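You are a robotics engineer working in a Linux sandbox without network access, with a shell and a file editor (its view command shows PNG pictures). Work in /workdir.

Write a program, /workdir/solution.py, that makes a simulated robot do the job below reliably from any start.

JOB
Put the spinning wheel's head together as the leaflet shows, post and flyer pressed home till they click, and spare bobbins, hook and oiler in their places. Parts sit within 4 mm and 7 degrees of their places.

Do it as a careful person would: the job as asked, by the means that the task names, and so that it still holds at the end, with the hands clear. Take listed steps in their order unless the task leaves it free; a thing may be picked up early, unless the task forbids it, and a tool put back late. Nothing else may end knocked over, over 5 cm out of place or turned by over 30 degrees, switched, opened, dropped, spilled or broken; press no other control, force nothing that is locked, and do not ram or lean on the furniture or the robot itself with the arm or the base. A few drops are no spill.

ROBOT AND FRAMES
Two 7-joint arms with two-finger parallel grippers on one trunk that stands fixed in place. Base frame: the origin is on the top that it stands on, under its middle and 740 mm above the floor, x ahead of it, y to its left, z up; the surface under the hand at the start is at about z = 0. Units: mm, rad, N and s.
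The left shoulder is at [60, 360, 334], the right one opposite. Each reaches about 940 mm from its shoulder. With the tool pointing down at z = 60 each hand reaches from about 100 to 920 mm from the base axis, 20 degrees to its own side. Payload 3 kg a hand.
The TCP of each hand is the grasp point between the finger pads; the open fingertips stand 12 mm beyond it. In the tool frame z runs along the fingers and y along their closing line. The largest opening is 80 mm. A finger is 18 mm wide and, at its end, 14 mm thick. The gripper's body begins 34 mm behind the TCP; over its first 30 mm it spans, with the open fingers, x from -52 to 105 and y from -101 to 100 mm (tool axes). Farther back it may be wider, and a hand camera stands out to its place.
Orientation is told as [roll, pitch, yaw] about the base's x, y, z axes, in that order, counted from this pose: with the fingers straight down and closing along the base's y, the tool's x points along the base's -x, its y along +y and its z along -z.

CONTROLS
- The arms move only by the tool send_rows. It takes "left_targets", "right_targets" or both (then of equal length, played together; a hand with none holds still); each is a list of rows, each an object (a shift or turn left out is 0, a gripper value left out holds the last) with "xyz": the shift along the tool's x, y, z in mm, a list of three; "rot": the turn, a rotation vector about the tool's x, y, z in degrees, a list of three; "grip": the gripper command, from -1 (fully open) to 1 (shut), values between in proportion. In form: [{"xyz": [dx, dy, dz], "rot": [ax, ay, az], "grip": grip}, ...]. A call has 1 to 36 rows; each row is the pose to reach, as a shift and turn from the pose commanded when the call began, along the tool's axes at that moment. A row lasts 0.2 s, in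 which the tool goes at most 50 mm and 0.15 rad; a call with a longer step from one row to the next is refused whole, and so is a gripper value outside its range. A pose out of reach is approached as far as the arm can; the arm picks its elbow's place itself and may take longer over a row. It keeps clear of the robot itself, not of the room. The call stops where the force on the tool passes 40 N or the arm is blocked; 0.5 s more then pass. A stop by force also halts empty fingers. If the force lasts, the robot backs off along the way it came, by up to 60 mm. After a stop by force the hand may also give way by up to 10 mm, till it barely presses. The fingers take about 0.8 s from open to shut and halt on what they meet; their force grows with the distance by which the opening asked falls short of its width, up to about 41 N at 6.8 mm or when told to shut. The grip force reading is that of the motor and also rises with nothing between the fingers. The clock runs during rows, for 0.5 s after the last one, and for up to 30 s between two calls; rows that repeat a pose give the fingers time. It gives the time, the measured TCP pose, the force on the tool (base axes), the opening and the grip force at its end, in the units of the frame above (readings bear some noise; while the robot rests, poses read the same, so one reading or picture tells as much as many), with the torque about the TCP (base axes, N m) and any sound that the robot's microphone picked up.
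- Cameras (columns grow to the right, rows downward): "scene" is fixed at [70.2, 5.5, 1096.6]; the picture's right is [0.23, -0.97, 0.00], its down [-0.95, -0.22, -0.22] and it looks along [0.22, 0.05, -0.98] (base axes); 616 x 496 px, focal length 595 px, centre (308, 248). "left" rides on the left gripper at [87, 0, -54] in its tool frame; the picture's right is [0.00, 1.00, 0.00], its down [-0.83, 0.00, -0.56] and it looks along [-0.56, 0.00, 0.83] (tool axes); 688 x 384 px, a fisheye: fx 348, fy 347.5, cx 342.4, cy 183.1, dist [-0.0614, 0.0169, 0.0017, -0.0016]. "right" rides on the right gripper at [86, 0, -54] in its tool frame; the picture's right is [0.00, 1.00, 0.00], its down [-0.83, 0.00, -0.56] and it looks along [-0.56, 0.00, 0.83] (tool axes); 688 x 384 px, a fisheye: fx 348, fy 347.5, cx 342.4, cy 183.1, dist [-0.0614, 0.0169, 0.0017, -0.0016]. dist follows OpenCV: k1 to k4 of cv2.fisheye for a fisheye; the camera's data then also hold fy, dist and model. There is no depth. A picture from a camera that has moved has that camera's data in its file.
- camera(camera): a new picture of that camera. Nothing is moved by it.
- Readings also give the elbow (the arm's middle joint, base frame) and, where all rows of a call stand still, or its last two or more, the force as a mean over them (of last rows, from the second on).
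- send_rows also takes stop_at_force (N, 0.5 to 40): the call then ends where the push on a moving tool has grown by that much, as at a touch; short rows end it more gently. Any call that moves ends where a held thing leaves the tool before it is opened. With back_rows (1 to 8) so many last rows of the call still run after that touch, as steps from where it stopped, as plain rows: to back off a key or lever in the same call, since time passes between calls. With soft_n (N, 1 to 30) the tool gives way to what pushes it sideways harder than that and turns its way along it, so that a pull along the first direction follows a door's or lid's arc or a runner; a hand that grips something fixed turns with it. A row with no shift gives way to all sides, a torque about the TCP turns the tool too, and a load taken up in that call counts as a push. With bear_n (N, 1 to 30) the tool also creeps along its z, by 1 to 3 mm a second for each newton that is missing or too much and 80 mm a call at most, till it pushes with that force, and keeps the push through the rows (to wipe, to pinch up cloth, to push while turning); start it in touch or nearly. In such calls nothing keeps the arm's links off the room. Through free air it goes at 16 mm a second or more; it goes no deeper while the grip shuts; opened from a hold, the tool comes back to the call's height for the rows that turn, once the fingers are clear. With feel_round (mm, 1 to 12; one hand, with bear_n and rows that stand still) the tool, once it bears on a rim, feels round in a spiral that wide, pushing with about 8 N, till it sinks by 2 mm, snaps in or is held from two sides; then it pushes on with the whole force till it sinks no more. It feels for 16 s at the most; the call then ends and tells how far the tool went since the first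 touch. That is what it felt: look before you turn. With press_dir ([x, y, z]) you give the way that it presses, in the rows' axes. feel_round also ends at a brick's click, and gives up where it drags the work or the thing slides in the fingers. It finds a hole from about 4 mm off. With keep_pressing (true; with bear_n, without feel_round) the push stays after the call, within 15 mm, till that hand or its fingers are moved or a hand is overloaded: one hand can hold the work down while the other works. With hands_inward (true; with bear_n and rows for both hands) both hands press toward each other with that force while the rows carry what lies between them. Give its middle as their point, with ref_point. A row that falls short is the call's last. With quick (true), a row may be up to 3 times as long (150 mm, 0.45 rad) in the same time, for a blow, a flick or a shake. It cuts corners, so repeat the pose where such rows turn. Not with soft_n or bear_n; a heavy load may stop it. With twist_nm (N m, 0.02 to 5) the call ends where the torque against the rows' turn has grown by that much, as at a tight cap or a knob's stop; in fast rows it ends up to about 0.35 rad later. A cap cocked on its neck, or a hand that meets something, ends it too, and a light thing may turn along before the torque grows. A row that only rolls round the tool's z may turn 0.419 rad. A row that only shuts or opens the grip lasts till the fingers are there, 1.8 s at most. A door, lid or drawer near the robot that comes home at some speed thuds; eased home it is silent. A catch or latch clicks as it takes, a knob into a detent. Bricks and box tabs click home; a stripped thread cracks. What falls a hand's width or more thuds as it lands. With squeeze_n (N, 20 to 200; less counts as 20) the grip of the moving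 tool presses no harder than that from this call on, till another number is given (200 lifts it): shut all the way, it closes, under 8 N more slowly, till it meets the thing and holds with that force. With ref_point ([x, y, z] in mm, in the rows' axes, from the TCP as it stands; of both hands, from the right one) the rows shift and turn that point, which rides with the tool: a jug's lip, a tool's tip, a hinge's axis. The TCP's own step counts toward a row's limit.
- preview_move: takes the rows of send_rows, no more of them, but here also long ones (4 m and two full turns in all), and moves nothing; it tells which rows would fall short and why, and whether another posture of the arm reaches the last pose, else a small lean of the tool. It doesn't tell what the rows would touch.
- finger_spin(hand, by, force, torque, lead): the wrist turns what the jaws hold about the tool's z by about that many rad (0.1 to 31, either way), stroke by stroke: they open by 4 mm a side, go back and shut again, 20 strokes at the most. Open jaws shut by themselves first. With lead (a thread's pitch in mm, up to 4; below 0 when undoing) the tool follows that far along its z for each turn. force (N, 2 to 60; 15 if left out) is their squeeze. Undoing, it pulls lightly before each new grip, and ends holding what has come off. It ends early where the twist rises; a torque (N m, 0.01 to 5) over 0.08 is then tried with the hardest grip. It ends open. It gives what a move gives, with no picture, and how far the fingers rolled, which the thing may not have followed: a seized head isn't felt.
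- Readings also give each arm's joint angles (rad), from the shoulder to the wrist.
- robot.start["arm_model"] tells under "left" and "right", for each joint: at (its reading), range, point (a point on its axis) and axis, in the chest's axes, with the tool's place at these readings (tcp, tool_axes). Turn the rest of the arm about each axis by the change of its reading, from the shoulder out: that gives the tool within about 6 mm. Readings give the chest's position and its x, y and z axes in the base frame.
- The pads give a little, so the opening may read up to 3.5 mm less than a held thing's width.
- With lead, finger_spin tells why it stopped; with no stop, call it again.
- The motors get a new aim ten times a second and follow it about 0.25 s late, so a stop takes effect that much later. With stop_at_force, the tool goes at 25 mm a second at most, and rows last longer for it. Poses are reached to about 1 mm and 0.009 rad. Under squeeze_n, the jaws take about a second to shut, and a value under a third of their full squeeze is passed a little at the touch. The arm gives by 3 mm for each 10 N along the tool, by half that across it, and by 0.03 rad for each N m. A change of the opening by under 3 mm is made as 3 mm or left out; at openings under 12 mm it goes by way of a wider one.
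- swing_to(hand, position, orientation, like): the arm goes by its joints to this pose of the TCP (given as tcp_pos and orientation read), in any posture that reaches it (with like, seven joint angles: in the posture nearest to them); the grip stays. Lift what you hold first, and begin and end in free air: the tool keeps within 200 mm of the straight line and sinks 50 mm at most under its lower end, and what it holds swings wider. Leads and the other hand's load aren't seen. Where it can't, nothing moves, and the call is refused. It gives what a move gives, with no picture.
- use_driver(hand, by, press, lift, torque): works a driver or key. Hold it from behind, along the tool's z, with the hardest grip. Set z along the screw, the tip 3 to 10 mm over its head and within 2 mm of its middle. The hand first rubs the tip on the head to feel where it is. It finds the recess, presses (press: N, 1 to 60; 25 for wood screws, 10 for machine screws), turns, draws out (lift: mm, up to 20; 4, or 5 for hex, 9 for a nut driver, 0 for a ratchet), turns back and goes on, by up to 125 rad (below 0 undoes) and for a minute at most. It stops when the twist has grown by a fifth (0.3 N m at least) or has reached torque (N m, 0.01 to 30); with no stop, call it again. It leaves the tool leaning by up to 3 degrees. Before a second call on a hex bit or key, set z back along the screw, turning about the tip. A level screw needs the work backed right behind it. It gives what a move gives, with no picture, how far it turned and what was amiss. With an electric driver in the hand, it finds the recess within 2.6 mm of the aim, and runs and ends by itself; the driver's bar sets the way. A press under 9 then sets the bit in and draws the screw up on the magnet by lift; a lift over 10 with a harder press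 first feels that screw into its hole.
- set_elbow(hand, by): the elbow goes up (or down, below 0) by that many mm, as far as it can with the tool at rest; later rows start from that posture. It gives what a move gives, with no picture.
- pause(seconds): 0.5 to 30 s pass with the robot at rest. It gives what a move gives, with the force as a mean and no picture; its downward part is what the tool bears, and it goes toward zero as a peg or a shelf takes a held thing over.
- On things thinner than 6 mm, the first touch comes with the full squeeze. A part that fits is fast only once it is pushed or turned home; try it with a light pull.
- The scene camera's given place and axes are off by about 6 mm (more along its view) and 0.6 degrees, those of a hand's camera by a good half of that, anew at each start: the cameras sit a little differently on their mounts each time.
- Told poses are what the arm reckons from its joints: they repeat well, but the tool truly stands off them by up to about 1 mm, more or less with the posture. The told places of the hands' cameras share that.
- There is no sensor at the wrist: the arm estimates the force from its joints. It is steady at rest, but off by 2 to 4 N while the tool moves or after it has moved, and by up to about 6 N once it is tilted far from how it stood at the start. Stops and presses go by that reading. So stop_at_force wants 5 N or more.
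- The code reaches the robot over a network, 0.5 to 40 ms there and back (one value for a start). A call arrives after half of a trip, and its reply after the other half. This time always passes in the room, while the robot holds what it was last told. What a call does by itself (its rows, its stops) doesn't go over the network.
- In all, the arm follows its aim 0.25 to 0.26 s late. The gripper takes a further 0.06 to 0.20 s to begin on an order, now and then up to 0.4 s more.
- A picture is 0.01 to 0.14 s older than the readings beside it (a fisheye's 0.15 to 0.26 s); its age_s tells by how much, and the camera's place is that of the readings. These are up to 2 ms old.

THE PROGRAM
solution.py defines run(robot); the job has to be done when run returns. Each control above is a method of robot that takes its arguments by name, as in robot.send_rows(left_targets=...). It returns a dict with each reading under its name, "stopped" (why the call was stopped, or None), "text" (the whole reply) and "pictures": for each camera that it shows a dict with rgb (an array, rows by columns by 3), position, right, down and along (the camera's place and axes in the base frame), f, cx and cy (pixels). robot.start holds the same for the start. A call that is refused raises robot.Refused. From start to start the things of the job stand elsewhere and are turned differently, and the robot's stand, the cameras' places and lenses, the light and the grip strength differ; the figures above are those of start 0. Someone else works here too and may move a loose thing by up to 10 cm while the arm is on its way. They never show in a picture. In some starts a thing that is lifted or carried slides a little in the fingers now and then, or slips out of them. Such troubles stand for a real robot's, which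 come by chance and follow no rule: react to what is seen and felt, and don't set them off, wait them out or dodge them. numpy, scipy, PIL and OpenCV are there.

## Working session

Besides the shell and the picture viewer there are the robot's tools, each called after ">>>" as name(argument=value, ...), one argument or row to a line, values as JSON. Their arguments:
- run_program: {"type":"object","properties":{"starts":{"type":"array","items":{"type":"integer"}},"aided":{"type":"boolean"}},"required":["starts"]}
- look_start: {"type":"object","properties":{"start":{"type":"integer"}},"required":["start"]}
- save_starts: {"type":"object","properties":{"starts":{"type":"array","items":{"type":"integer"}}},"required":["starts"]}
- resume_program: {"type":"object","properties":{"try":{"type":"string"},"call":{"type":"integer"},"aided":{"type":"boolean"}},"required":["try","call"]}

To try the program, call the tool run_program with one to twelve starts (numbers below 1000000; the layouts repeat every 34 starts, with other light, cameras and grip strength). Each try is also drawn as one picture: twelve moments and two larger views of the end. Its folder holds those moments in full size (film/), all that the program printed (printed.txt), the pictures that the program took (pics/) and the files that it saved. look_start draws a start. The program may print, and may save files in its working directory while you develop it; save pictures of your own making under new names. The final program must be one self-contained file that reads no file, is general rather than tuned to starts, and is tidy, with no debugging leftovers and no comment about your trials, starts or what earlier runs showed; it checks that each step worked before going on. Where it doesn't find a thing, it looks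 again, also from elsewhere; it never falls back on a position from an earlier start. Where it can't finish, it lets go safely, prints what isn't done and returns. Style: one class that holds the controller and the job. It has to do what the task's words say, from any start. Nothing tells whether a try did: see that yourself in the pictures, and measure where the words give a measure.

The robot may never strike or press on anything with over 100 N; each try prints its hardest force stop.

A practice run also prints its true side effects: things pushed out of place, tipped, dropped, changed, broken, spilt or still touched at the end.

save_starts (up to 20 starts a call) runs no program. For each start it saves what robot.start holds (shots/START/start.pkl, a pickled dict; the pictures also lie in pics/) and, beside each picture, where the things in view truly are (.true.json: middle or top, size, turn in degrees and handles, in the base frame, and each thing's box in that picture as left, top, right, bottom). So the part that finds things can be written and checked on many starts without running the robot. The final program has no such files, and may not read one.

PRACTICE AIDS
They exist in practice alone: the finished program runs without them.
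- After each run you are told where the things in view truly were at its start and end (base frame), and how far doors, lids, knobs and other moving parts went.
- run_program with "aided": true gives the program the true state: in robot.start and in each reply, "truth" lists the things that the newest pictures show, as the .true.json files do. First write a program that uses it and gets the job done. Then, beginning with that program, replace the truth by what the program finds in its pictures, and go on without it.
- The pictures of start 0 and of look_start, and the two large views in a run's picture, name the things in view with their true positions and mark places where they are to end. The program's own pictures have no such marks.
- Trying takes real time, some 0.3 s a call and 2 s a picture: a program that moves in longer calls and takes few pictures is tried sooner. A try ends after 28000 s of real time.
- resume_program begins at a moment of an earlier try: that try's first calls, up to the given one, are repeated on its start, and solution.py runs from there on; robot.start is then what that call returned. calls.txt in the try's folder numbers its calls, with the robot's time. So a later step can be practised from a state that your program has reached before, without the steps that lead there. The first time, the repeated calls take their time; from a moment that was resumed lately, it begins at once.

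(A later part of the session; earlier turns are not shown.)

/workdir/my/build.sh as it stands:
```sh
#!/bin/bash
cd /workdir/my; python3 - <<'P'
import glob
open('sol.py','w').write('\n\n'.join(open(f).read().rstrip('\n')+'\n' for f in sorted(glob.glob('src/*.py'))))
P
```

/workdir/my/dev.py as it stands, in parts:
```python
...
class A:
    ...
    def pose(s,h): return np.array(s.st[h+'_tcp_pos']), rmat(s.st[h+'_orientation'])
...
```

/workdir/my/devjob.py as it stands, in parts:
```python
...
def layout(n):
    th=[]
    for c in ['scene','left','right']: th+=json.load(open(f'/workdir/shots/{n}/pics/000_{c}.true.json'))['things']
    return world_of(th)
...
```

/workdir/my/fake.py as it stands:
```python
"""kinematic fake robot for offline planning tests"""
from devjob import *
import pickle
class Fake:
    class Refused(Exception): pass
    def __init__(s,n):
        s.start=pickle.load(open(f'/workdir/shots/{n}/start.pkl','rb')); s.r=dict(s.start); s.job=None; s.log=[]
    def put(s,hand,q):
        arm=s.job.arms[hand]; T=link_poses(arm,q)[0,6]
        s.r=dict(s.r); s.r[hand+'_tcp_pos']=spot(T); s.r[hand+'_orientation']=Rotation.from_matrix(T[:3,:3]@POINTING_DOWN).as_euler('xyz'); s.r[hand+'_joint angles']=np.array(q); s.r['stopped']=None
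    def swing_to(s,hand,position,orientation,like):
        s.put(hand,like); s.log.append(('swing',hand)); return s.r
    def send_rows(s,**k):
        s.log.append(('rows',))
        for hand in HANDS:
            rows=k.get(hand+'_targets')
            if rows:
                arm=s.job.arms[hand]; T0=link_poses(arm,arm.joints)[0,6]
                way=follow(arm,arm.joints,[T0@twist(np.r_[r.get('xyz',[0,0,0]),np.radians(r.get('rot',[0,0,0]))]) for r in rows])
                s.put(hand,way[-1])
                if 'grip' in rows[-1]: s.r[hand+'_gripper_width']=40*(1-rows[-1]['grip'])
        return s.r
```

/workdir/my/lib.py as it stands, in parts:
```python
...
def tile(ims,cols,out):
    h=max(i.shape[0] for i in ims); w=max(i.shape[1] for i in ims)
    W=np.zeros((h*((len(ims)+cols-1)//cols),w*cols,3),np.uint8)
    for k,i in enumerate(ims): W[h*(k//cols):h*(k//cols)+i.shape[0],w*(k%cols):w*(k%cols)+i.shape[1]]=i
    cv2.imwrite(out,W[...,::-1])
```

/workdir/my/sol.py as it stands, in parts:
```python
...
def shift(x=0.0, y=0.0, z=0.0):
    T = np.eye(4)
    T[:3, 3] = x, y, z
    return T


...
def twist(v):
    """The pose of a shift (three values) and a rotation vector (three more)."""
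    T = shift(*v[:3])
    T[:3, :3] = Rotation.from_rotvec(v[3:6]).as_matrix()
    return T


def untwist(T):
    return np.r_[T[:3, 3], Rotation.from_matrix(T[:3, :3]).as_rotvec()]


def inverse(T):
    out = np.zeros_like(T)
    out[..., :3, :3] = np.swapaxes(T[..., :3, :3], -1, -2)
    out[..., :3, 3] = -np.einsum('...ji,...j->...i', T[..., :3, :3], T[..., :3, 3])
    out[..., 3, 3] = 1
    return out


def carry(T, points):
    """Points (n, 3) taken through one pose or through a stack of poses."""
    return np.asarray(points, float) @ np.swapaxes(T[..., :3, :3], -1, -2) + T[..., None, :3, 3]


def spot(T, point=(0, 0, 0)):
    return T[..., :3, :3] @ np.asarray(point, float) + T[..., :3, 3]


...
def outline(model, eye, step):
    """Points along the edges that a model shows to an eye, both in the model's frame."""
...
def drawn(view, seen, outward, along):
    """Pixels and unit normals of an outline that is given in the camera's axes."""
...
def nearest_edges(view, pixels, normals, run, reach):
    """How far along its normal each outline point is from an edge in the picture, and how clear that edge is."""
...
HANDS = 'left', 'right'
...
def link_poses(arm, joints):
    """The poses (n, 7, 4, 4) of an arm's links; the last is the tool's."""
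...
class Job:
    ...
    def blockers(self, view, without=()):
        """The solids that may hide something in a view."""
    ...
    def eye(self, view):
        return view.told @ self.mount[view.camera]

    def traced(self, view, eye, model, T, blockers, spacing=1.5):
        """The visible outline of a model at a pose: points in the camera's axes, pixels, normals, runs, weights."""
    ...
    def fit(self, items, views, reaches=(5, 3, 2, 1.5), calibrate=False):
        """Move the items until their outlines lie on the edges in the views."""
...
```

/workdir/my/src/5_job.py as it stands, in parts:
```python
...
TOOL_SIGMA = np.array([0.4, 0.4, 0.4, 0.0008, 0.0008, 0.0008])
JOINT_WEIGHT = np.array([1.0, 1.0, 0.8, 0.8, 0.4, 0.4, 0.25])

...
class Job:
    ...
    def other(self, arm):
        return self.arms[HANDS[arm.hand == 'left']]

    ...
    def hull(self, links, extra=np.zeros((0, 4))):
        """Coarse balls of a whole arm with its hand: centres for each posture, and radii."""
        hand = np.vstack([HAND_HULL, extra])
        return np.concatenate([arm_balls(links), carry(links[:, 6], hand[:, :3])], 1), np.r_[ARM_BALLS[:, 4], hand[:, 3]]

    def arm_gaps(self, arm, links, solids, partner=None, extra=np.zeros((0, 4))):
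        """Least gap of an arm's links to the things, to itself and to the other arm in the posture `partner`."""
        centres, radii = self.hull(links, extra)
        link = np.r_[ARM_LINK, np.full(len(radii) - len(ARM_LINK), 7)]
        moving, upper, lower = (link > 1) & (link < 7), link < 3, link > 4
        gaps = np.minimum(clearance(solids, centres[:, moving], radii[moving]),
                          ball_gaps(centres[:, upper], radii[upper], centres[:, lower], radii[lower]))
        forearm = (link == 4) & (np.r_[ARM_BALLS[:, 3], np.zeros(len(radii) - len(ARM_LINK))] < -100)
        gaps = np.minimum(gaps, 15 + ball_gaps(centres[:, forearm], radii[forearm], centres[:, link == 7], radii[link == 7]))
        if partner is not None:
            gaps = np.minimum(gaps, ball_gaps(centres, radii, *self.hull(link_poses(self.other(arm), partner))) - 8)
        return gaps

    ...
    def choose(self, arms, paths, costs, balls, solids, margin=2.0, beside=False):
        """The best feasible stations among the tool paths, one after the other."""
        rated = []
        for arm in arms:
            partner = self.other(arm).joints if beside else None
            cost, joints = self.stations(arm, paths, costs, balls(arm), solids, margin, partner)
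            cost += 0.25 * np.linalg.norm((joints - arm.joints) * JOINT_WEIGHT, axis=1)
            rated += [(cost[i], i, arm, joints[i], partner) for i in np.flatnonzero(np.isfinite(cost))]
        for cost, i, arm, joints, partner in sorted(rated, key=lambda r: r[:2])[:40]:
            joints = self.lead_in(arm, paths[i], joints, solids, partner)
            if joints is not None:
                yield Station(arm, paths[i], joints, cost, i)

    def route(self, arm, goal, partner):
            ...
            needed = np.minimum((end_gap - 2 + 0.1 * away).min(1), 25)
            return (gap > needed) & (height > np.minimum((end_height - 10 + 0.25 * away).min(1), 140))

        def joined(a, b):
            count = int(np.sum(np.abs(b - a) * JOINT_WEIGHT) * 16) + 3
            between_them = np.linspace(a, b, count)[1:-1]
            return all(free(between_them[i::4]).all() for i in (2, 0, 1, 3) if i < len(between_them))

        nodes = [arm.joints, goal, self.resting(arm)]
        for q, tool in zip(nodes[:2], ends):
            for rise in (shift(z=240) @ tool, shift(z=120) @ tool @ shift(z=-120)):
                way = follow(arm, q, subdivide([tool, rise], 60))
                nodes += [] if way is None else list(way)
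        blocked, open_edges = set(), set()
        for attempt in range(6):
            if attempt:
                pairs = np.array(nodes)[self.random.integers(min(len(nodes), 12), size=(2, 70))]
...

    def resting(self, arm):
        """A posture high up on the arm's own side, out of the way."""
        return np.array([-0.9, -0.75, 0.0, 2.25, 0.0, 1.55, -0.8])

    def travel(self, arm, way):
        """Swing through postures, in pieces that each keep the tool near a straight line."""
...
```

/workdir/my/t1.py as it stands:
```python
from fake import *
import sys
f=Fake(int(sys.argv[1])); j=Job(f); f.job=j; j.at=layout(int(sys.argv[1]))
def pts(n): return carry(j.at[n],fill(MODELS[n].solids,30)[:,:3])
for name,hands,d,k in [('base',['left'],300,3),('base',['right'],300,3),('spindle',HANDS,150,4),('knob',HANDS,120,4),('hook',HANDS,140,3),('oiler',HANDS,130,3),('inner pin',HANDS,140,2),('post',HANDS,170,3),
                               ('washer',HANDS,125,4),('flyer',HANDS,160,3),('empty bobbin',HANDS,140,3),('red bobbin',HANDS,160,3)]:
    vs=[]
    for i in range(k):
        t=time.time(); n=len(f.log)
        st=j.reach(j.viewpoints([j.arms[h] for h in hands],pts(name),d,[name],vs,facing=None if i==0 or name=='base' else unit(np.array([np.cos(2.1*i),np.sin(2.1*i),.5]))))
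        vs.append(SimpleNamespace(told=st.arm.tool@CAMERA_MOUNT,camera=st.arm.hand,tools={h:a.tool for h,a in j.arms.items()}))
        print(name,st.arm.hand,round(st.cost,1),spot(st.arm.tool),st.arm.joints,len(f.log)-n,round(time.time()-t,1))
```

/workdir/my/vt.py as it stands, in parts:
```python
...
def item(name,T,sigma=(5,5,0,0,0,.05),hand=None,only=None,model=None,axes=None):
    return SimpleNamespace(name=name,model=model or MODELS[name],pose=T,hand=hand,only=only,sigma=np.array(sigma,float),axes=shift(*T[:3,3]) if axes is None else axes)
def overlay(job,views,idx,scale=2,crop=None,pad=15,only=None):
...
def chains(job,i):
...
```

View /workdir/runs/009_start0/film.png

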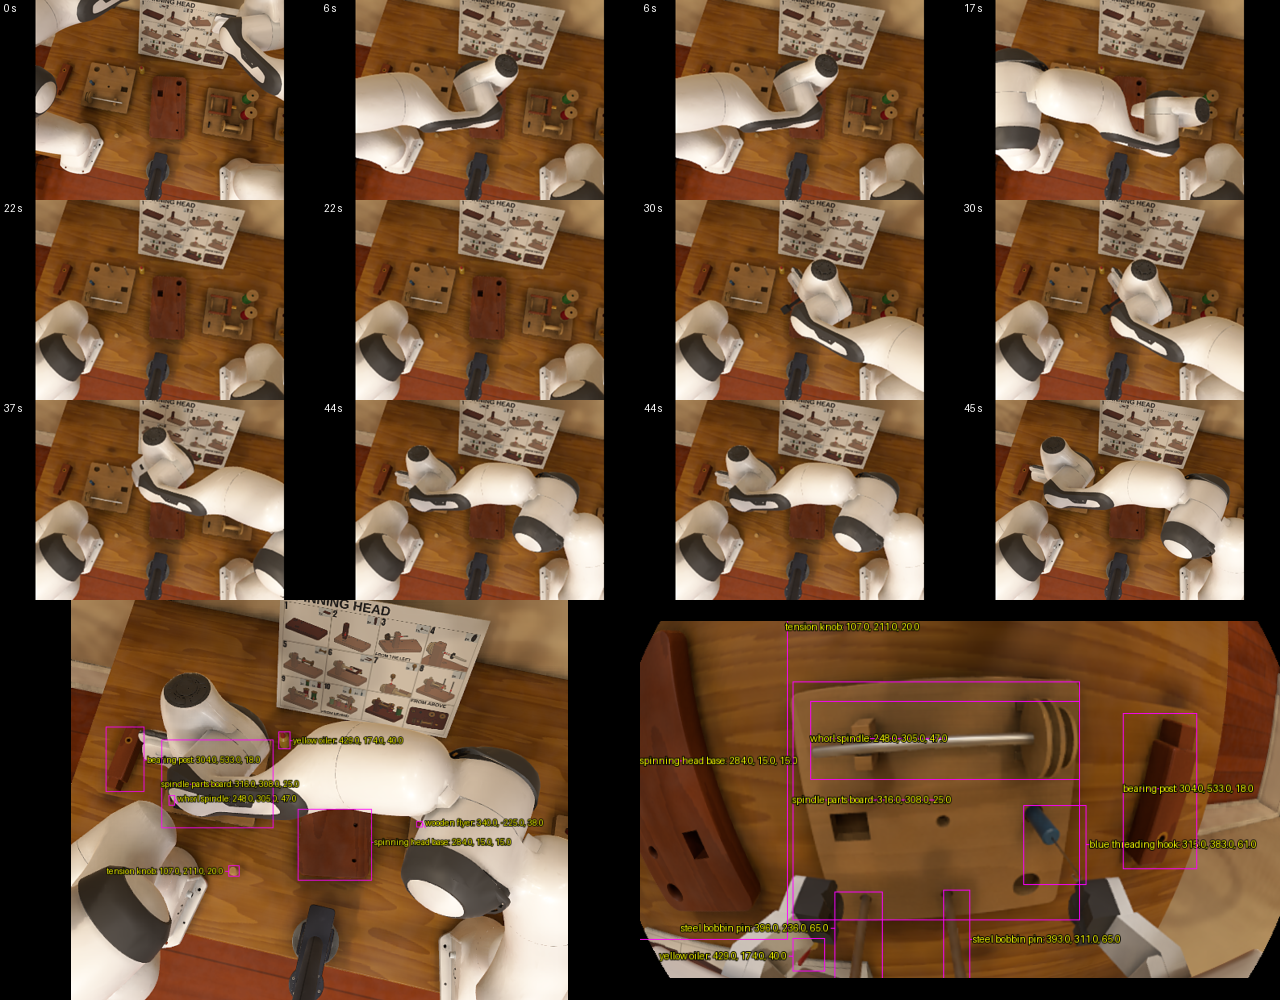

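```bash
cd /workdir/my; cat lib.py | head -70; cat > t3.py <<'E'
from devjob import *
import cv2
from lib import tile
rows=[]
for n in range(34):
    W=layout(n); rows.append((n,W['base'][1,3]))
rows.sort(key=lambda r:r[1]); print([(n,int(y)) for n,y in rows])
ims=[]
for n,y in rows[:6]+rows[-3:]:
    im=cv2.imread(f'/workdir/shots/{n}/pics/000_scene.png'); cv2.putText(im,f'{n} y={y:.0f}',(5,30),0,1,(0,255,0),2); ims.append(cv2.resize(im,None,fx=.75,fy=.75))
cv2.imwrite('v.png',np.vstack([np.hstack(ims[i:i+3]) for i in (0,3,6)]))
E
python3 t3.py
```

```text
import numpy as np, cv2, pickle
from scipy.spatial.transform import Rotation as Rot
R0=np.diag([-1.,1,-1])
def rmat(o): return Rot.from_euler('xyz',o).as_matrix()@R0
def Rz(d): return Rot.from_euler('z',d,degrees=True).as_matrix()
class Cam:
    def __init__(s,p,corr=None):
        s.rgb=p['rgb']; s.R=np.array([p['right'],p['down'],p['along']],float).T
        u,_,vt=np.linalg.svd(s.R); s.R=u@vt
        s.c=np.array(p['position'],float)
        if corr is not None:
            s.c=s.c+s.R@corr[:3]; s.R=s.R@Rot.from_rotvec(corr[3:6]).as_matrix()
        s.f=np.array([p['f'],p.get('fy',p['f'])]); s.pp=np.array([p['cx'],p['cy']],float); s.k=p.get('dist') if p.get('model')=='fisheye' else None
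        if corr is not None and len(corr)>6:
            s.f=s.f*(1+corr[6]); s.pp=s.pp+corr[7:9]
    def proj(s,P):
        q=(np.asarray(P,float)-s.c)@s.R
        if s.k is None: return q[...,:2]/q[...,2:]*s.f+s.pp
        r=np.hypot(q[...,0],q[...,1])+1e-12; t=np.arctan2(r,q[...,2]); t2=t*t; k=s.k
        td=t*(1+t2*(k[0]+t2*(k[1]+t2*(k[2]+t2*k[3]))))
        return q[...,:2]*(td/r)[...,None]*s.f+s.pp
    def ray(s,uv):
        m=(np.asarray(uv,float)-s.pp)/s.f
        if s.k is None: d=np.concatenate([m,np.ones_like(m[...,:1])],-1)
        else:
            td=np.linalg.norm(m,axis=-1)+1e-12; t=td.copy(); k=s.k
            for _ in range(12):
                t2=t*t; t=td/(1+t2*(k[0]+t2*(k[1]+t2*(k[2]+t2*k[3]))))
            d=np.concatenate([m*(np.sin(t)/td)[...,None],np.cos(t)[...,None]],-1)
        d=d@s.R.T
        return d/np.linalg.norm(d,axis=-1,keepdims=True)
    def hit(s,uv,z):
        d=s.ray(uv); return s.c+d*((z-s.c[2])/d[...,2])[...,None]
    def rect(s,o,ex,ey,xr,yr,res):
        xs=np.arange(xr[0],xr[1],res); ys=np.arange(yr[1],yr[0],-res)
        P=np.array(o,float)+xs[None,:,None]*np.array(ex)+ys[:,None,None]*np.array(ey)
        uv=s.proj(P).astype(np.float32)
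        return cv2.remap(s.rgb,uv[...,0],uv[...,1],cv2.INTER_CUBIC),xs,ys
def grid(im,xs,ys,step=10,gain=1.3):
    im=np.clip(im*gain,0,255).astype(np.uint8).copy(); res=xs[1]-xs[0]
    for x in np.arange(np.ceil(xs[0]/step)*step,xs[-1],step):
        c=int(round((x-xs[0])/res))
        for y in np.arange(np.ceil(ys[-1]/step)*step,ys[0],step):
            r=int(round((ys[0]-y)/res)); im[max(r-1,0):r+1,max(c-1,0):c+1]=(0,255,255)
        if int(round(x/step))%2==0: cv2.putText(im,'%d'%x,(c-10,10),0,0.35,(255,255,255),1)
    for y in np.arange(np.ceil(ys[-1]/step)*step,ys[0],step):
        if int(round(y/step))%2==0: cv2.putText(im,'%d'%y,(0,int((ys[0]-y)/res)+4),0,0.35,(255,255,255),1)
    return im
def tile(ims,cols,out):
    h=max(i.shape[0] for i in ims); w=max(i.shape[1] for i in ims)
    W=np.zeros((h*((len(ims)+cols-1)//cols),w*cols,3),np.uint8)
    for k,i in enumerate(ims): W[h*(k//cols):h*(k//cols)+i.shape[0],w*(k%cols):w*(k%cols)+i.shape[1]]=i
    cv2.imwrite(out,W[...,::-1])
[(9, -226), (17, -151), (22, -149), (30, -137), (25, -109), (13, -108), (1, -92), (27, -91), (14, -90), (5, -82), (23, -71), (7, -52), (29, -48), (16, -45), (24, -37), (3, -14), (10, 10), (0, 15), (2, 36), (32, 48), (33, 53), (21, 105), (15, 109), (11, 131), (31, 165), (19, 236), (8, 240), (18, 240), (28, 240), (20, 247), (12, 253), (26, 338), (4, 447), (6, 448)]
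```

View /workdir/my/v.png

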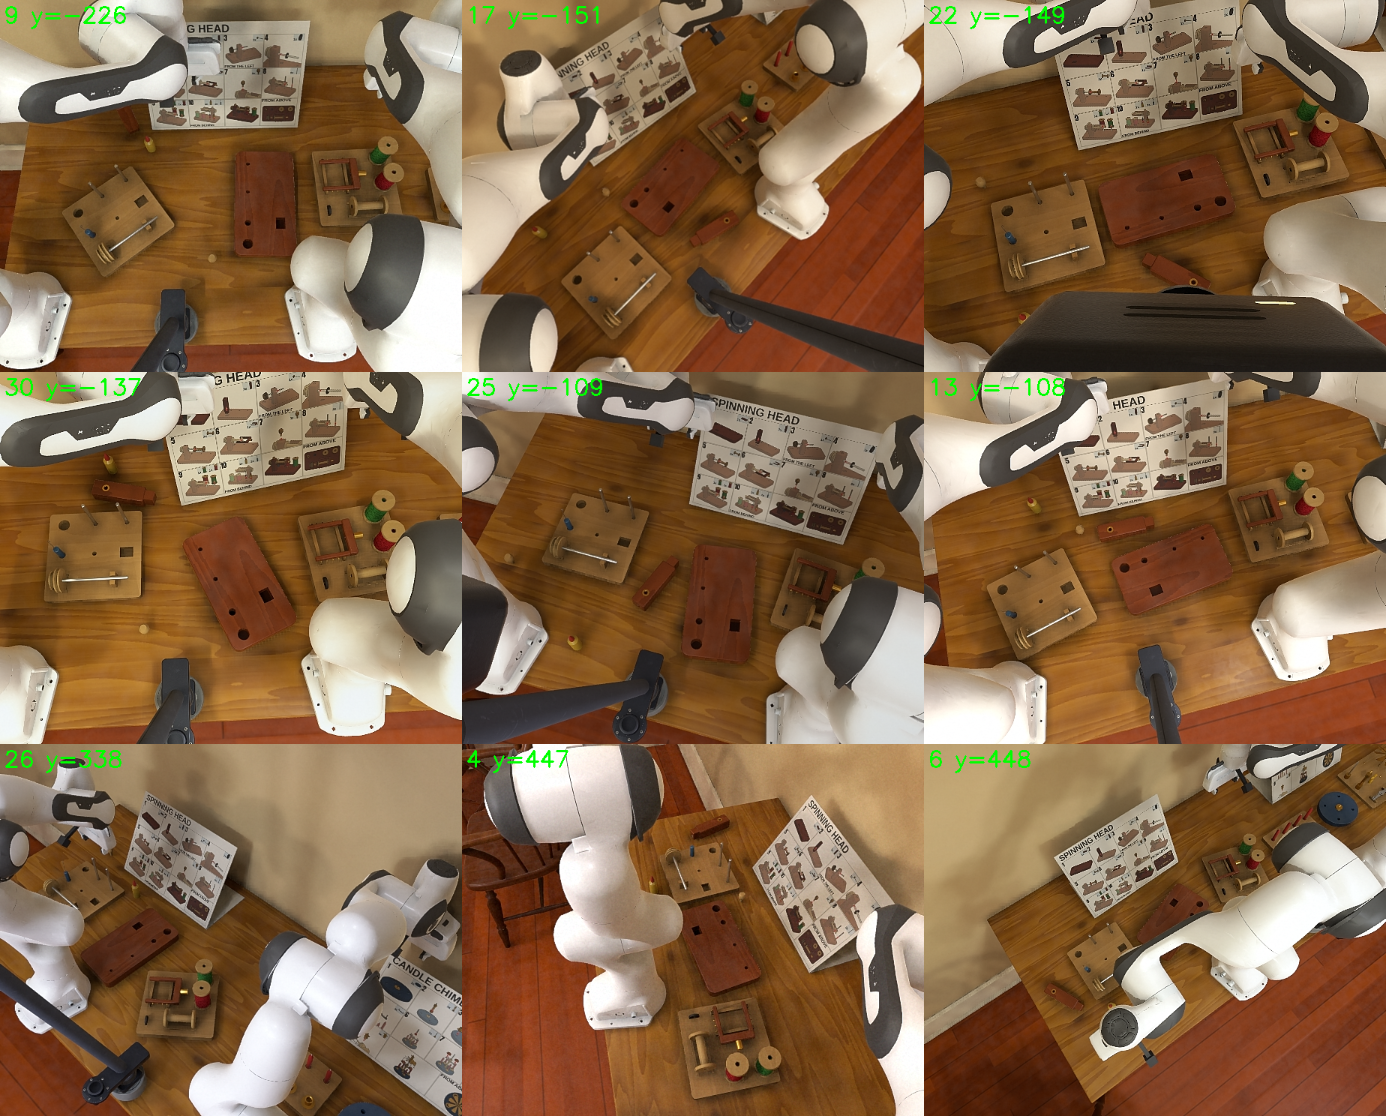

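```bash
cd /workdir/my; python3 - <<'E'
p='src/5_job.py'; s=open(p).read()
s=s.replace("*self.hull(link_poses(self.other(arm), partner))) - 8)","*self.hull(link_poses(self.other(arm), partner))) - 20)")
s=s.replace("partner = self.other(arm).joints if beside else None","partner = self.other(arm).joints if beside else RESTING")
s=s.replace('''    def resting(self, arm):
        """A posture high up on the arm's own side, out of the way."""
        return np.array([-0.9, -0.75, 0.0, 2.25, 0.0, 1.55, -0.8])

''','')
s=s.replace("self.resting(arm)","RESTING")
s=s.replace("JOINT_WEIGHT = ","RESTING = np.array([0.0, -0.5, -1.2, 2.05, -0.5, 1.4, -0.8])\nJOINT_WEIGHT = ")
open(p,'w').write(s)
E
./build.sh; python3 t1.py 0 | tail -32
```

```text
spindle right 0.7 [272.69 298.82 117.23] [ 0.85  0.74  0.43  1.65 -0.05  0.77  1.19] 1 0.4
spindle right 2.6 [248.4  306.54 121.9 ] [ 0.78  0.86  0.65  1.5  -0.47  1.05 -2.29] 1 0.4
spindle right 1.8 [241.72 246.89 143.36] [ 0.93  0.45  0.31  2.19 -0.25  0.1  -0.11] 2 0.5
spindle right 2.4 [243.82 285.55 118.62] [ 0.88  0.62  0.41  1.94 -0.17  0.38 -1.82] 1 0.4
knob right 1.6 [121.74 183.58  87.39] [ 0.73  0.5   0.64  2.38 -0.16  0.13 -3.2 ] 4 0.5
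knob right 4.1 [137.7  191.68  84.99] [0.61 0.57 0.74 2.31 0.08 0.25 1.11] 4 0.5
knob right 2.3 [130.35 190.15  87.31] [ 0.54  0.6   0.8   2.36 -0.    0.12 -0.63] 1 0.4
knob right 3.8 [103.01 207.93  68.26] [ 0.69  0.65  0.71  2.28 -0.02  0.16 -1.35] 1 0.3
hook right 1.1 [310.08 355.16 132.51] [ 0.84  0.85  0.49  1.49 -0.58  0.7  -3.21] 2 0.9
hook right 3.1 [322.05 376.36 138.11] [ 1.06  0.92  0.27  1.23 -0.36  0.91  1.41] 1 0.7
hook right 1.4 [312.29 368.33 137.08] [ 0.98  0.79  0.29  1.6  -0.22  0.36 -0.21] 1 0.6
oiler right 0.4 [459.28 177.78  98.99] [ 0.67  0.78  0.29  1.54 -0.1   1.03  0.96] 2 0.4
oiler left 2.6 [447.37 181.13 135.32] [ 0.18  0.08  0.21  2.53  0.19  0.7  -1.45] 6 0.9
oiler right 1.0 [426.49 167.58 106.87] [ 0.49  0.58  0.45  2.12  0.01  0.12 -0.71] 6 0.6
inner pin left 1.5 [425.24 343.62 114.02] [-0.1   0.12  0.01  2.54  0.42  0.95  0.37] 2 0.6
inner pin left 2.8 [430.96 366.23 141.7 ] [-0.18  0.14 -0.02  2.44  0.44  1.18 -1.51] 5 0.7
post left 0.5 [334.62 566.05  97.02] [-0.4   0.18 -0.26  2.53  0.13  0.99  0.02] 2 0.6
post left 0.7 [304.2  582.09  95.26] [-0.55  0.12 -0.31  2.63  0.46  0.91 -1.97] 1 0.6
post right 3.1 [294.56 451.43 128.9 ] [ 1.01  1.09  0.43  1.11 -0.45  0.6  -0.07] 5 2.2
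washer left 0.9 [ 220.77 -159.64   72.72] [ 1.03  0.44  0.19  2.31 -0.61  0.26 -2.11] 8 0.8
washer left 1.5 [ 246.99 -167.9   108.92] [ 0.78  0.4   0.41  2.3  -0.2   0.33  0.63] 2 0.4
washer left 2.7 [ 208.53 -167.07  101.14] [ 1.05  0.38  0.27  2.27 -1.17  0.51 -2.62] 1 0.4
washer left 1.9 [ 275.46 -170.25  103.1 ] [ 0.54  0.54  0.57  2.09  0.24  0.67 -1.77] 2 0.6
flyer left 0.5 [ 325.96 -203.45  118.61] [ 0.86  0.49  0.27  2.07 -0.42  0.44 -2.44] 2 0.6
flyer left 0.6 [ 343.96 -205.23  119.95] [ 0.74  0.52  0.35  2.02 -0.15  0.48  0.45] 1 0.6
flyer left 1.5 [ 334.4  -221.    120.78] [ 1.64  0.65 -0.54  1.83  0.28  0.79  1.67] 2 0.6
empty bobbin left 0.8 [ 246.43 -252.52  107.6 ] [ 0.93  0.56  0.33  2.02 -0.39  0.41 -3.19] 2 0.5
empty bobbin left 1.3 [ 261.65 -276.63  112.19] [ 0.92  0.62  0.35  1.88 -0.24  0.52  0.68] 2 0.4
empty bobbin left 4.6 [ 263.86 -308.34  142.84] [ 1.11  0.9   0.27  1.17 -0.23  1.4  -1.74] 2 0.4
red bobbin left 1.1 [ 306.16 -323.01  142.12] [ 1.06  0.7   0.22  1.61 -0.48  0.71 -1.56] 2 0.7
red bobbin left 0.8 [ 301.88 -338.14  141.2 ] [ 1.16  0.79  0.19  1.41 -0.56  0.95  0.26] 1 0.6
red bobbin left 1.2 [ 311.36 -334.43  143.87] [ 0.89  0.9   0.55  1.31 -0.71  1.13 -3.22] 1 0.6
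```

>>> run_program(
  starts=[0],
  aided=true,
)

```text
start 0: the program ran to its end; ended at 280 s after 159 calls; force stops 0; side effects: none; picture: runs/010_start0/film.png
truly, at the start (base frame, mm): spinning head base middle [284.0, 15.0, 15.0], turned -171.0 degrees; whorl spindle middle [248.0, 305.0, 47.0], turned -10.0 degrees; leather washer middle [244.0, -182.0, 25.0], turned -177.0 degrees; empty bobbin middle [250.0, -279.0, 46.0], turned -177.0 degrees; tension knob middle [107.0, 211.0, 20.0], turned 160.0 degrees; blue threading hook middle [315.0, 383.0, 61.0], turned -88.0 degrees; yellow oiler middle [429.0, 174.0, 40.0], turned -45.0 degrees; steel bobbin pin middle [396.0, 236.0, 65.0], turned -88.0 degrees; red wool bobbin middle [320.0, -333.0, 63.0], turned -87.0 degrees; steel bobbin pin middle [393.0, 311.0, 65.0], turned -88.0 degrees; green wool bobbin middle [395.0, -330.0, 63.0], turned -87.0 degrees; bearing post middle [304.0, 533.0, 18.0], turned 176.0 degrees; wooden flyer middle [340.0, -225.0, 38.0], turned 90.0 degrees; spinning head leaflet middle [618.0, 8.0, 133.0], turned -89.0 degrees; bobbin board middle [315.0, -263.0, 18.0], turned -87.0 degrees; spindle parts board middle [316.0, 308.0, 25.0], turned -88.0 degrees
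truly, at the end (base frame, mm): spinning head base middle [284.0, 15.0, 15.0], turned -171.0 degrees; whorl spindle middle [248.0, 305.0, 47.0], turned -10.0 degrees; leather washer middle [244.0, -182.0, 25.0], turned -177.0 degrees; empty bobbin middle [250.0, -279.0, 46.0], turned -177.0 degrees; tension knob middle [107.0, 211.0, 20.0], turned 160.0 degrees; blue threading hook middle [315.0, 383.0, 61.0], turned -88.0 degrees; yellow oiler middle [429.0, 174.0, 40.0], turned -45.0 degrees; steel bobbin pin middle [396.0, 236.0, 65.0], turned -88.0 degrees; red wool bobbin middle [320.0, -333.0, 63.0], turned -87.0 degrees; steel bobbin pin middle [393.0, 311.0, 65.0], turned -88.0 degrees; green wool bobbin middle [395.0, -330.0, 63.0], turned -87.0 degrees; bearing post middle [304.0, 533.0, 18.0], turned 176.0 degrees; wooden flyer middle [340.0, -225.0, 38.0], turned 90.0 degrees; bobbin board middle [315.0, -263.0, 18.0], turned -87.0 degrees; red chime candle middle [359.0, -510.0, 51.0], turned -90.0 degrees; brass candle cup middle [279.0, -510.0, 28.0], turned -90.0 degrees
] 5.5
10 knob right 1.6 [121.73 184.84  87.34] 0.096 [ 1.19 -0.06  0.4 ] 21.3
11 knob right 4.0 [138.27 192.8   84.99] 0.019 [-0.65  1.07  0.1 ] 22.3
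12 knob right 2.3 [130.83 191.4   87.86] 0.062 [-1.25 -0.69 -0.23] 5.2
13 knob right 3.9 [103.6  208.99  68.38] 0.044 [-0.04 -1.22 -0.01] 4.3
14 hook right 1.1 [310.15 355.65 132.27] 0.011 [0.43 0.06 0.34] 8.6
15 hook right 3.1 [321.84 377.73 138.05] 0.024 [0.22 1.36 0.18] 9.0
16 hook right 1.4 [312.36 369.38 136.72] 0.017 [-0.8  -0.02  0.77] 5.1
17 oiler right 0.4 [459.33 179.17  99.37] 0.014 [ 0.03  1.36 -0.48] 5.7
18 oiler left 2.6 [446.48 180.23 135.31] 0.075 [-0.99 -0.75  0.25] 17.1
19 oiler right 1.0 [426.24 168.44 106.69] 0.032 [-0.7   0.29  0.52] 14.6
20 inner pin left 1.5 [424.1  342.86 114.31] 0.054 [1.29 0.28 0.45] 6.8
21 inner pin left 2.8 [430.46 364.94 141.44] 0.013 [-0.69 -0.66  1.03] 16.0
22 post left 0.5 [333.78 565.05  97.18] 0.019 [ 1.2  -0.1   0.54] 6.7
23 post left 0.7 [303.24 581.26  95.48] 0.088 [ 0.18 -1.23  0.28] 6.7
24 post right 3.0 [295.67 451.37 129.9 ] 0.023 [-0.39 -1.15 -0.88] 18.7
25 washer left 0.9 [ 220.64 -160.45   72.28] 0.019 [0.37 0.68 0.54] 19.6
26 washer left 1.5 [ 246.16 -168.24  109.18] 0.004 [ 0.39 -0.83 -0.18] 8.4
27 washer left 2.7 [ 208.52 -167.49  101.18] 0.015 [ 0.41 -0.1   0.02] 7.6
28 washer left 1.9 [ 275.25 -170.44  102.46] 0.017 [0.01 0.12 0.69] 5.8
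29 flyer left 0.5 [ 325.4  -203.82  119.18] 0.04 [-0.05  0.66 -0.57] 4.8
30 flyer left 0.6 [ 343.61 -205.8   119.89] 0.008 [-0.09 -0.64  0.16] 7.7
31 flyer left 1.5 [ 334.23 -221.6   120.43] 0.024 [ 0.55 -0.36  0.29] 6.4
32 empty bobbin left 0.8 [ 245.78 -253.14  107.43] 0.067 [0.58 0.65 0.26] 10.8
33 empty bobbin left 1.2 [ 260.6  -277.08  112.2 ] 0.006 [ 0.51 -1.01  0.09] 10.0
34 empty bobbin left 4.6 [ 263.44 -308.75  143.32] 0.036 [-0.46  0.25 -0.56] 7.5
35 red bobbin left 1.1 [ 306.07 -323.06  142.66] 0.005 [ 0.02  0.11 -0.54] 5.7
REFUSED it found no way there; nothing moved left [1.056, 0.698, 0.225, 1.613, -0.478, 0.71, -1.553] [1.158, 0.794, 0.185, 1.412, -0.564, 0.954, 0.26] [-0.024, -0.478, -1.185, 2.058, -0.48, 1.386, -0.815] [91.76 88.35 84.61 80.94 77.34 73.79 64.31 57.73 56.21] [40. 40. 40. 40. 40. 40. 40. 40. 40.]
every row is in reach
36 red bobbin left 1.0 [ 332.8  -291.06  134.03] 0.036 [ 0.22 -0.26  0.2 ] 7.7
37 red bobbin left 1.3 [ 311.23 -335.19  144.05] 0.006 [ 0.75 -0.01 -0.25] 8.5
real 389 cpu 24 {'swing_to': (100, 269), 'camera': (48, 84), 'preview_move': (1, 1), 'send_rows': (10, 13)}
```

```bash
cd /workdir/my; cat >> vt.py <<'E'
def load(run):
    vs=[]
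    for d in pickle.load(open(f'/workdir/runs/{run}/views.pkl','rb')):
        v=SimpleNamespace(**d); v.image=cv2.GaussianBlur(v.rgb.astype(np.float32),(0,0),0.7); vs.append(v)
    return vs
def job(n):
    from fake import Fake, layout
    f=Fake(n%34); j=Job(f); f.job=j; j.at=layout(n%34); return j
E
cat > t4.py <<'E'
from vt import *
vs=load('010_start0'); j=job(0)
ims=[np.clip(v.rgb[::-1,::-1]*1.25,0,255).astype(np.uint8) for v in vs]
for i,im in enumerate(ims): ims[i]=cv2.putText(cv2.resize(im,None,fx=.5,fy=.5,interpolation=cv2.INTER_AREA),str(i),(5,20),0,.7,(0,255,0),2)
tile(ims[4:39],5,'v.png')
E
python3 t4.py
```

```text
(no output)
```

View /workdir/my/v.png

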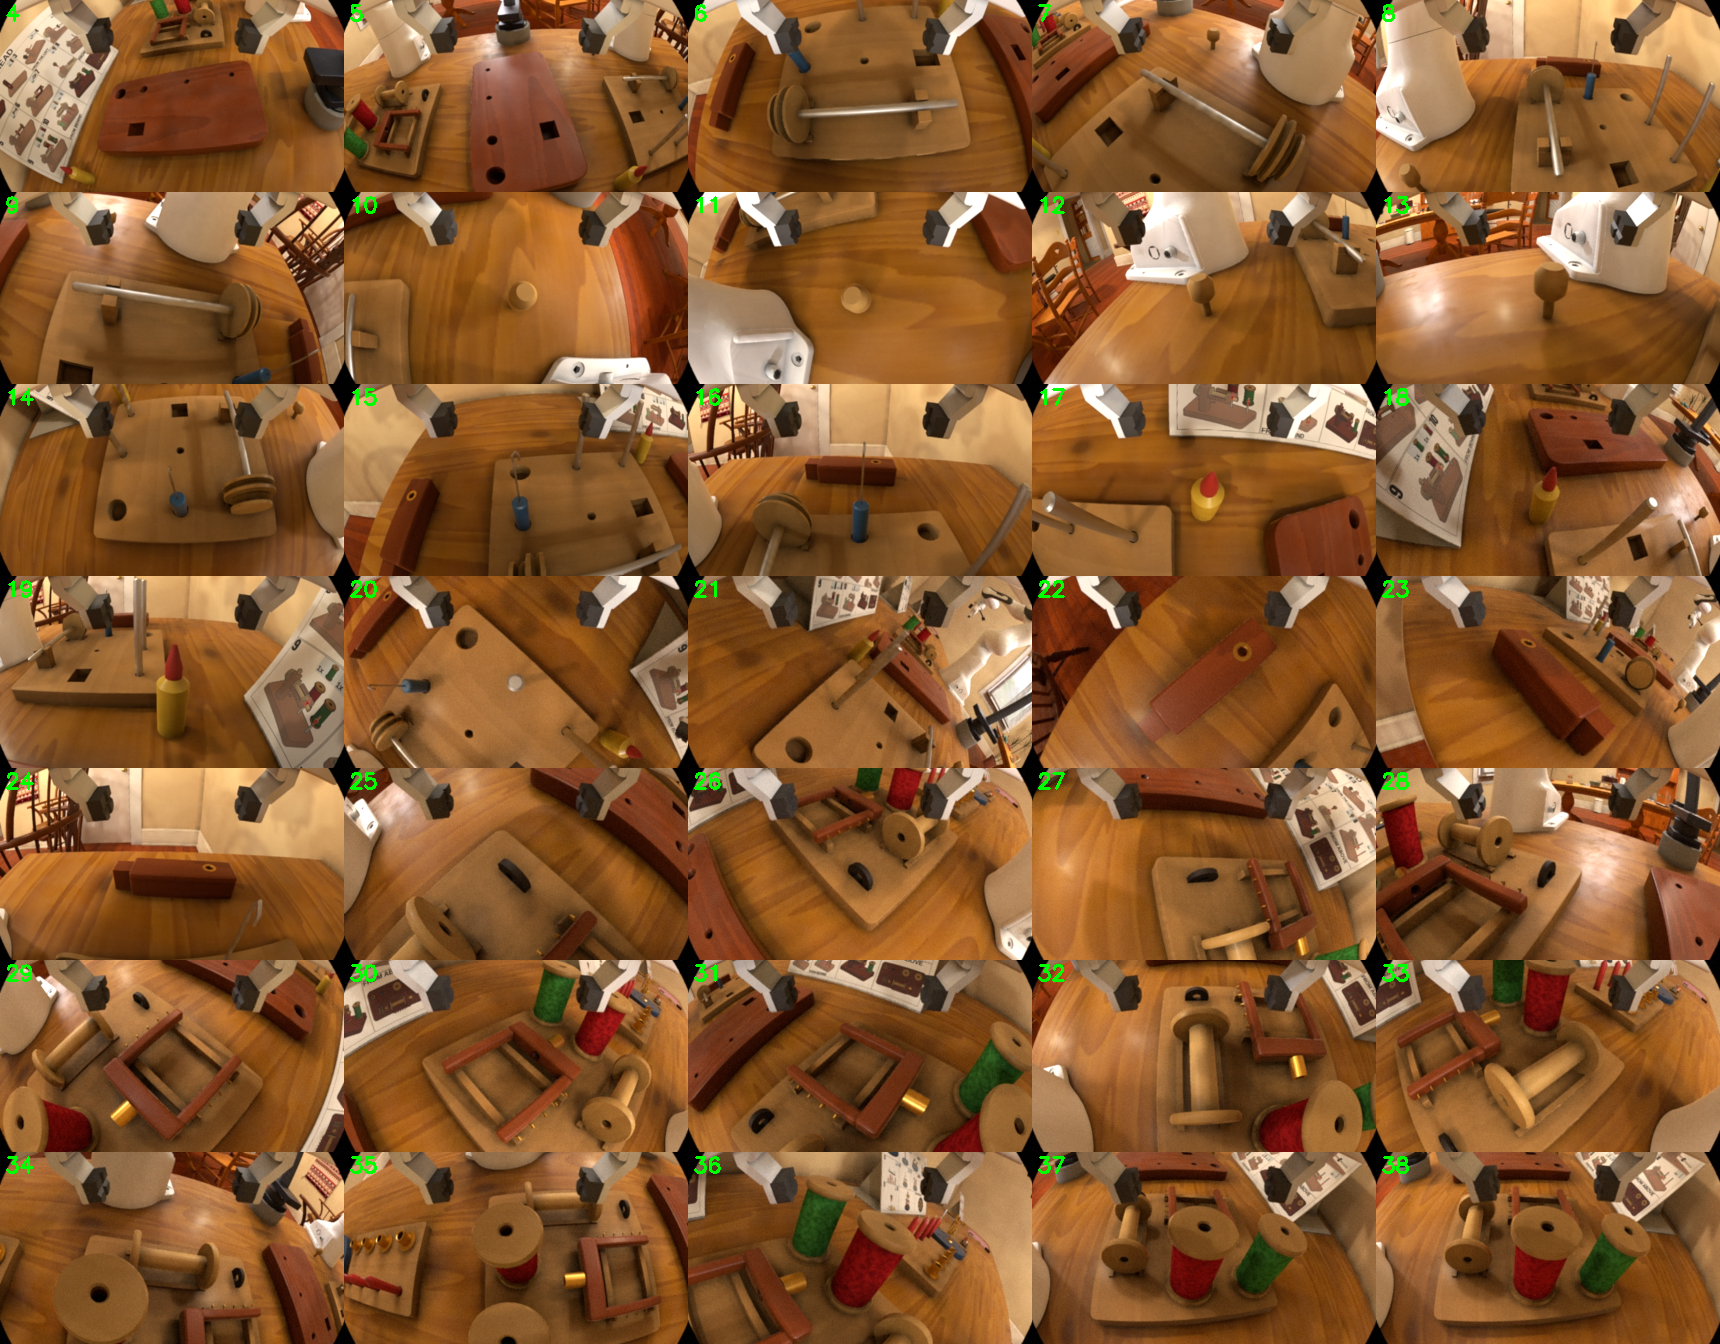

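```bash
cd /workdir/my; cat > dims.py <<'E'
"""fit model dimensions to logged views"""
from vt import *
from scipy.spatial import cKDTree
from scipy.optimize import least_squares
def fitdims(j,name,make,p0,views,sig=(5,5,5,.05,.05,.05),reaches=(4,3,2,1.5),hand=None,pose=None,fixed=(),prior=3.0):
    keys=[k for k in p0 if k not in fixed]; P=dict(p0); T0=j.at[name] if pose is None else pose
    sig=np.maximum(np.array(sig,float),1e-6); A=shift(*T0[:3,3]) if hand is None else np.eye(4)
    x=np.zeros(6+len(keys)); x0=np.array([p0[k] for k in keys],float)
    def unpack(x):
        P=dict(p0); P.update(zip(keys,x0+x[6:])); return A@twist(x[:6]*sig)@inverse(A)@T0,P
    bl=[j.blockers(v,[name]) for v in views]
    def mk(P,v):
        return make(SimpleNamespace(**P),v) if make.__code__.co_argcount==2 else make(SimpleNamespace(**P))
    def H(v): return v.tools[v.camera] if hand else np.eye(4)
    def E(v): return j.eye(v)@(np.eye(4) if hand else getattr(v,'wob',np.eye(4)))
    for reach in reaches:
        T,P=unpack(x); data=[]
        for v,b in zip(views,bl):
            line=j.traced(v,E(v),mk(P,v),H(v)@T,b)
            if len(line.run)<8: data.append(None); continue
            miss,clear=nearest_edges(v,line.pixels,line.normals,line.run,reach)
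            data.append((line,line.pixels+miss[:,None]*line.normals,np.sqrt(clear*line.weight)))
        def res(x):
            T,P=unpack(x); out=[]
            for v,d in zip(views,data):
                if d is None: continue
                tc=inverse(E(v))@H(v)@T; o=spot(inverse(tc)); m=mk(P,v)
                l=outline(m,o,1.5*np.linalg.norm(o-np.mean([s.pose[:3,3] for s in m.solids],0))/v.focal[0])
                idx=cKDTree(np.c_[l.points,3*l.outward,l.run*20.]).query(np.c_[d[0].points,3*d[0].outward,d[0].run*20.])[1]
                px,nn=drawn(v,carry(tc,l.points[idx]),l.outward[idx]@tc[:3,:3].T,l.along[idx]@tc[:3,:3].T)
                r=np.sum((d[1]-px)*nn,1); s=.35*reach
                out.append(.5*d[2]*s*np.sign(r)*np.sqrt(np.log1p((r/s)**2)))
            return np.concatenate(out+[x[:6],x[6:]/prior])
        for it in range(3):
            r=res(x); J=np.array([(res(x+e)-res(x-e))/(2*e.sum()) for e in np.diag(np.r_[np.minimum(np.array([.05]*3+[.001]*3)/sig,.1),[.05]*len(keys)])]).T
            x=x-1.3*np.linalg.solve(J.T@J,J.T@r)
    T,P=unpack(x); sd=np.sqrt(np.diag(np.linalg.inv(J.T@J)))
    print(name,'d pose',untwist(inverse(A)@T@inverse(T0)@A),{k:'%.2f±%.2f'%(P[k],s) for k,s in zip(keys,sd[6:])})
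    j.dbg=[]
    for i,(v,b) in enumerate(zip(views,bl)):
        line=j.traced(v,E(v),mk(P,v),H(v)@T,b)
        if len(line.run)>=8: j.dbg.append((i,0,line)+nearest_edges(v,line.pixels,line.normals,line.run,2)+(None,))
    return T,P
def calibrated():
    vs=load('010_start0'); j=job(0); c=pickle.load(open('/workdir/my/cal10.pkl','rb')); j.mount=c['mount']; j.at.update(c['at'])
    for v,w in zip(vs,c['wob']): v.wob=w
    return j,vs
E
cat > t5.py <<'E'
from dims import *
vs=load('010_start0')[:38]; j=job(0)
for b in ('spindle board','bobbin board'): j.at[b]=j.at[b]@shift(z=-4)
its=[item('base',j.at['base'])]+[item(b,j.at[b],(5,5,5,0,0,.05)) for b in ('spindle board','bobbin board')]
t=time.time(); j.fit(its,vs,(10,6,4,3,2,1.5),calibrate=True); print(time.time()-t)
for i in its: print(i.name,i.pose[:3,3],np.degrees(untwist(i.pose)[5]),i.support,i.spread); j.at[i.name]=i.pose
for c in HANDS: print(c,untwist(j.mount[c]))
w=j.dbg_state[30:].reshape(-1,6); print(w.std(0))
for i in range(3): chains(j,i)
pickle.dump(dict(mount=j.mount,at=j.at,wob=[twist(x) for x in w]),open('cal10.pkl','wb'))
tile(overlay(j,vs,[6,18,26,37],scale=1),2,'v.png')
E
python3 t5.py
```

```text
11.245747327804565
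base [283.54  15.36  -0.  ] -170.67311426501857 0.5862423282258409 [0.13 0.11 0.   0.   0.   0.  ]
spindle board [315.9  308.65  -5.48] -87.80546361956858 0.6334915881326875 [0.11 0.1  0.11 0.   0.   0.  ]
bobbin board [ 313.9  -265.18   -4.74] -87.34109774657418 0.5531415897093078 [0.13 0.12 0.12 0.   0.   0.  ]
left [-0.45 -0.59  3.01 -0.   -0.   -0.  ]
right [ 0.81  0.35  2.12 -0.    0.   -0.  ]
[0.46 0.38 0.4  0.   0.   0.  ]
{(0, 2): '-0.30(5)', (0, 6): '-0.98(4)', (1, 1): '-0.24(1)', (1, 2): '-0.09(6)', (1, 3): '0.13(1)', (1, 4): '-0.17(2)', (1, 6): '-0.50(6)', (1, 7): '-0.10(2)', (2, 0): '-0.36(1)', (2, 2): '-0.02(3)', (2, 4): '-0.27(1)', (2, 6): '-0.09(1)', (28, 12): '0.30(1)', (29, 8): '-0.22(6)', (29, 9): '-0.29(5)', (29, 10): '-0.31(3)', (29, 11): '-0.62(6)', (29, 12): '-0.83(6)', (29, 13): '-0.56(5)', (29, 14): '-0.42(5)', (29, 15): '0.09(6)', (30, 8): '-0.09(6)', (30, 9): '-0.17(3)', (30, 10): '-0.43(5)', (30, 11): '-0.87(3)', (30, 12): '-0.53(5)', (30, 13): '-1.50(2)', (30, 14): '-1.10(4)', (30, 15): '-0.44(3)', (30, 16): '0.44(14)', (30, 17): '0.34(16)', (30, 18): '0.35(12)', (30, 19): '0.75(13)', (30, 20): '0.18(16)', (30, 21): '0.17(16)', (30, 22): '0.07(17)', (30, 23): '0.00(11)'}
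{(0, 0): '1.25(3)', (0, 4): '-0.43(1)', (1, 0): '-0.04(5)', (1, 4): '-0.12(1)', (1, 6): '-0.17(5)', (1, 7): '0.49(1)', (2, 0): '-0.52(2)', (2, 2): '-0.56(2)', (2, 4): '-0.07(1)', (2, 6): '-0.01(1)', (24, 10): '0.01(2)', (24, 14): '0.71(2)', (25, 8): '-0.00(5)', (25, 9): '0.58(5)', (25, 10): '-0.05(6)', (25, 11): '0.11(5)', (25, 12): '0.00(6)', (25, 13): '0.40(4)', (25, 14): '0.37(8)', (25, 15): '0.54(4)', (26, 8): '0.04(4)', (26, 9): '0.45(4)', (26, 10): '-0.01(5)', (26, 11): '0.08(6)', (26, 12): '0.12(9)', (26, 13): '-0.34(1)', (26, 14): '0.28(1)', (26, 15): '0.34(2)', (26, 16): '-1.35(7)', (26, 17): '-0.67(5)', (26, 18): '-0.41(3)', (26, 19): '0.15(1)', (26, 28): '-0.10(13)', (26, 29): '0.15(15)', (26, 30): '0.12(15)', (26, 31): '0.05(15)', (26, 32): '0.04(15)', (26, 33): '0.40(14)', (35, 25): '-1.14(1)', (35, 26): '-0.34(1)', (36, 27): '-0.06(2)', (38, 24): '-1.23(3)', (38, 25): '-0.44(2)', (38, 26): '-0.26(4)', (38, 27): '0.43(2)', (43, 27): '-0.36(1)', (44, 27): '0.45(1)', (50, 20): '-0.55(2)', (50, 21): '-0.26(3)', (50, 22): '-0.32(4)', (50, 23): '0.43(1)'}
{(0, 4): '2.20(1)', (1, 2): '-1.35(1)', (1, 4): '-1.64(3)', (1, 5): '-0.36(1)', (2, 0): '0.71(1)', (2, 2): '-1.45(2)', (2, 4): '-0.16(4)', (2, 6): '-0.01(5)', (24, 10): '0.23(2)', (24, 14): '0.01(1)', (25, 8): '0.01(2)', (25, 9): '0.13(1)', (25, 10): '-0.01(5)', (25, 11): '0.34(4)', (25, 12): '0.01(8)', (25, 13): '0.36(6)', (25, 14): '-0.05(10)', (25, 15): '0.37(7)', (26, 8): '-0.24(9)', (26, 10): '0.03(5)', (26, 11): '-0.08(3)', (26, 12): '-0.34(1)', (26, 13): '0.27(1)', (26, 14): '0.04(4)'}
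```

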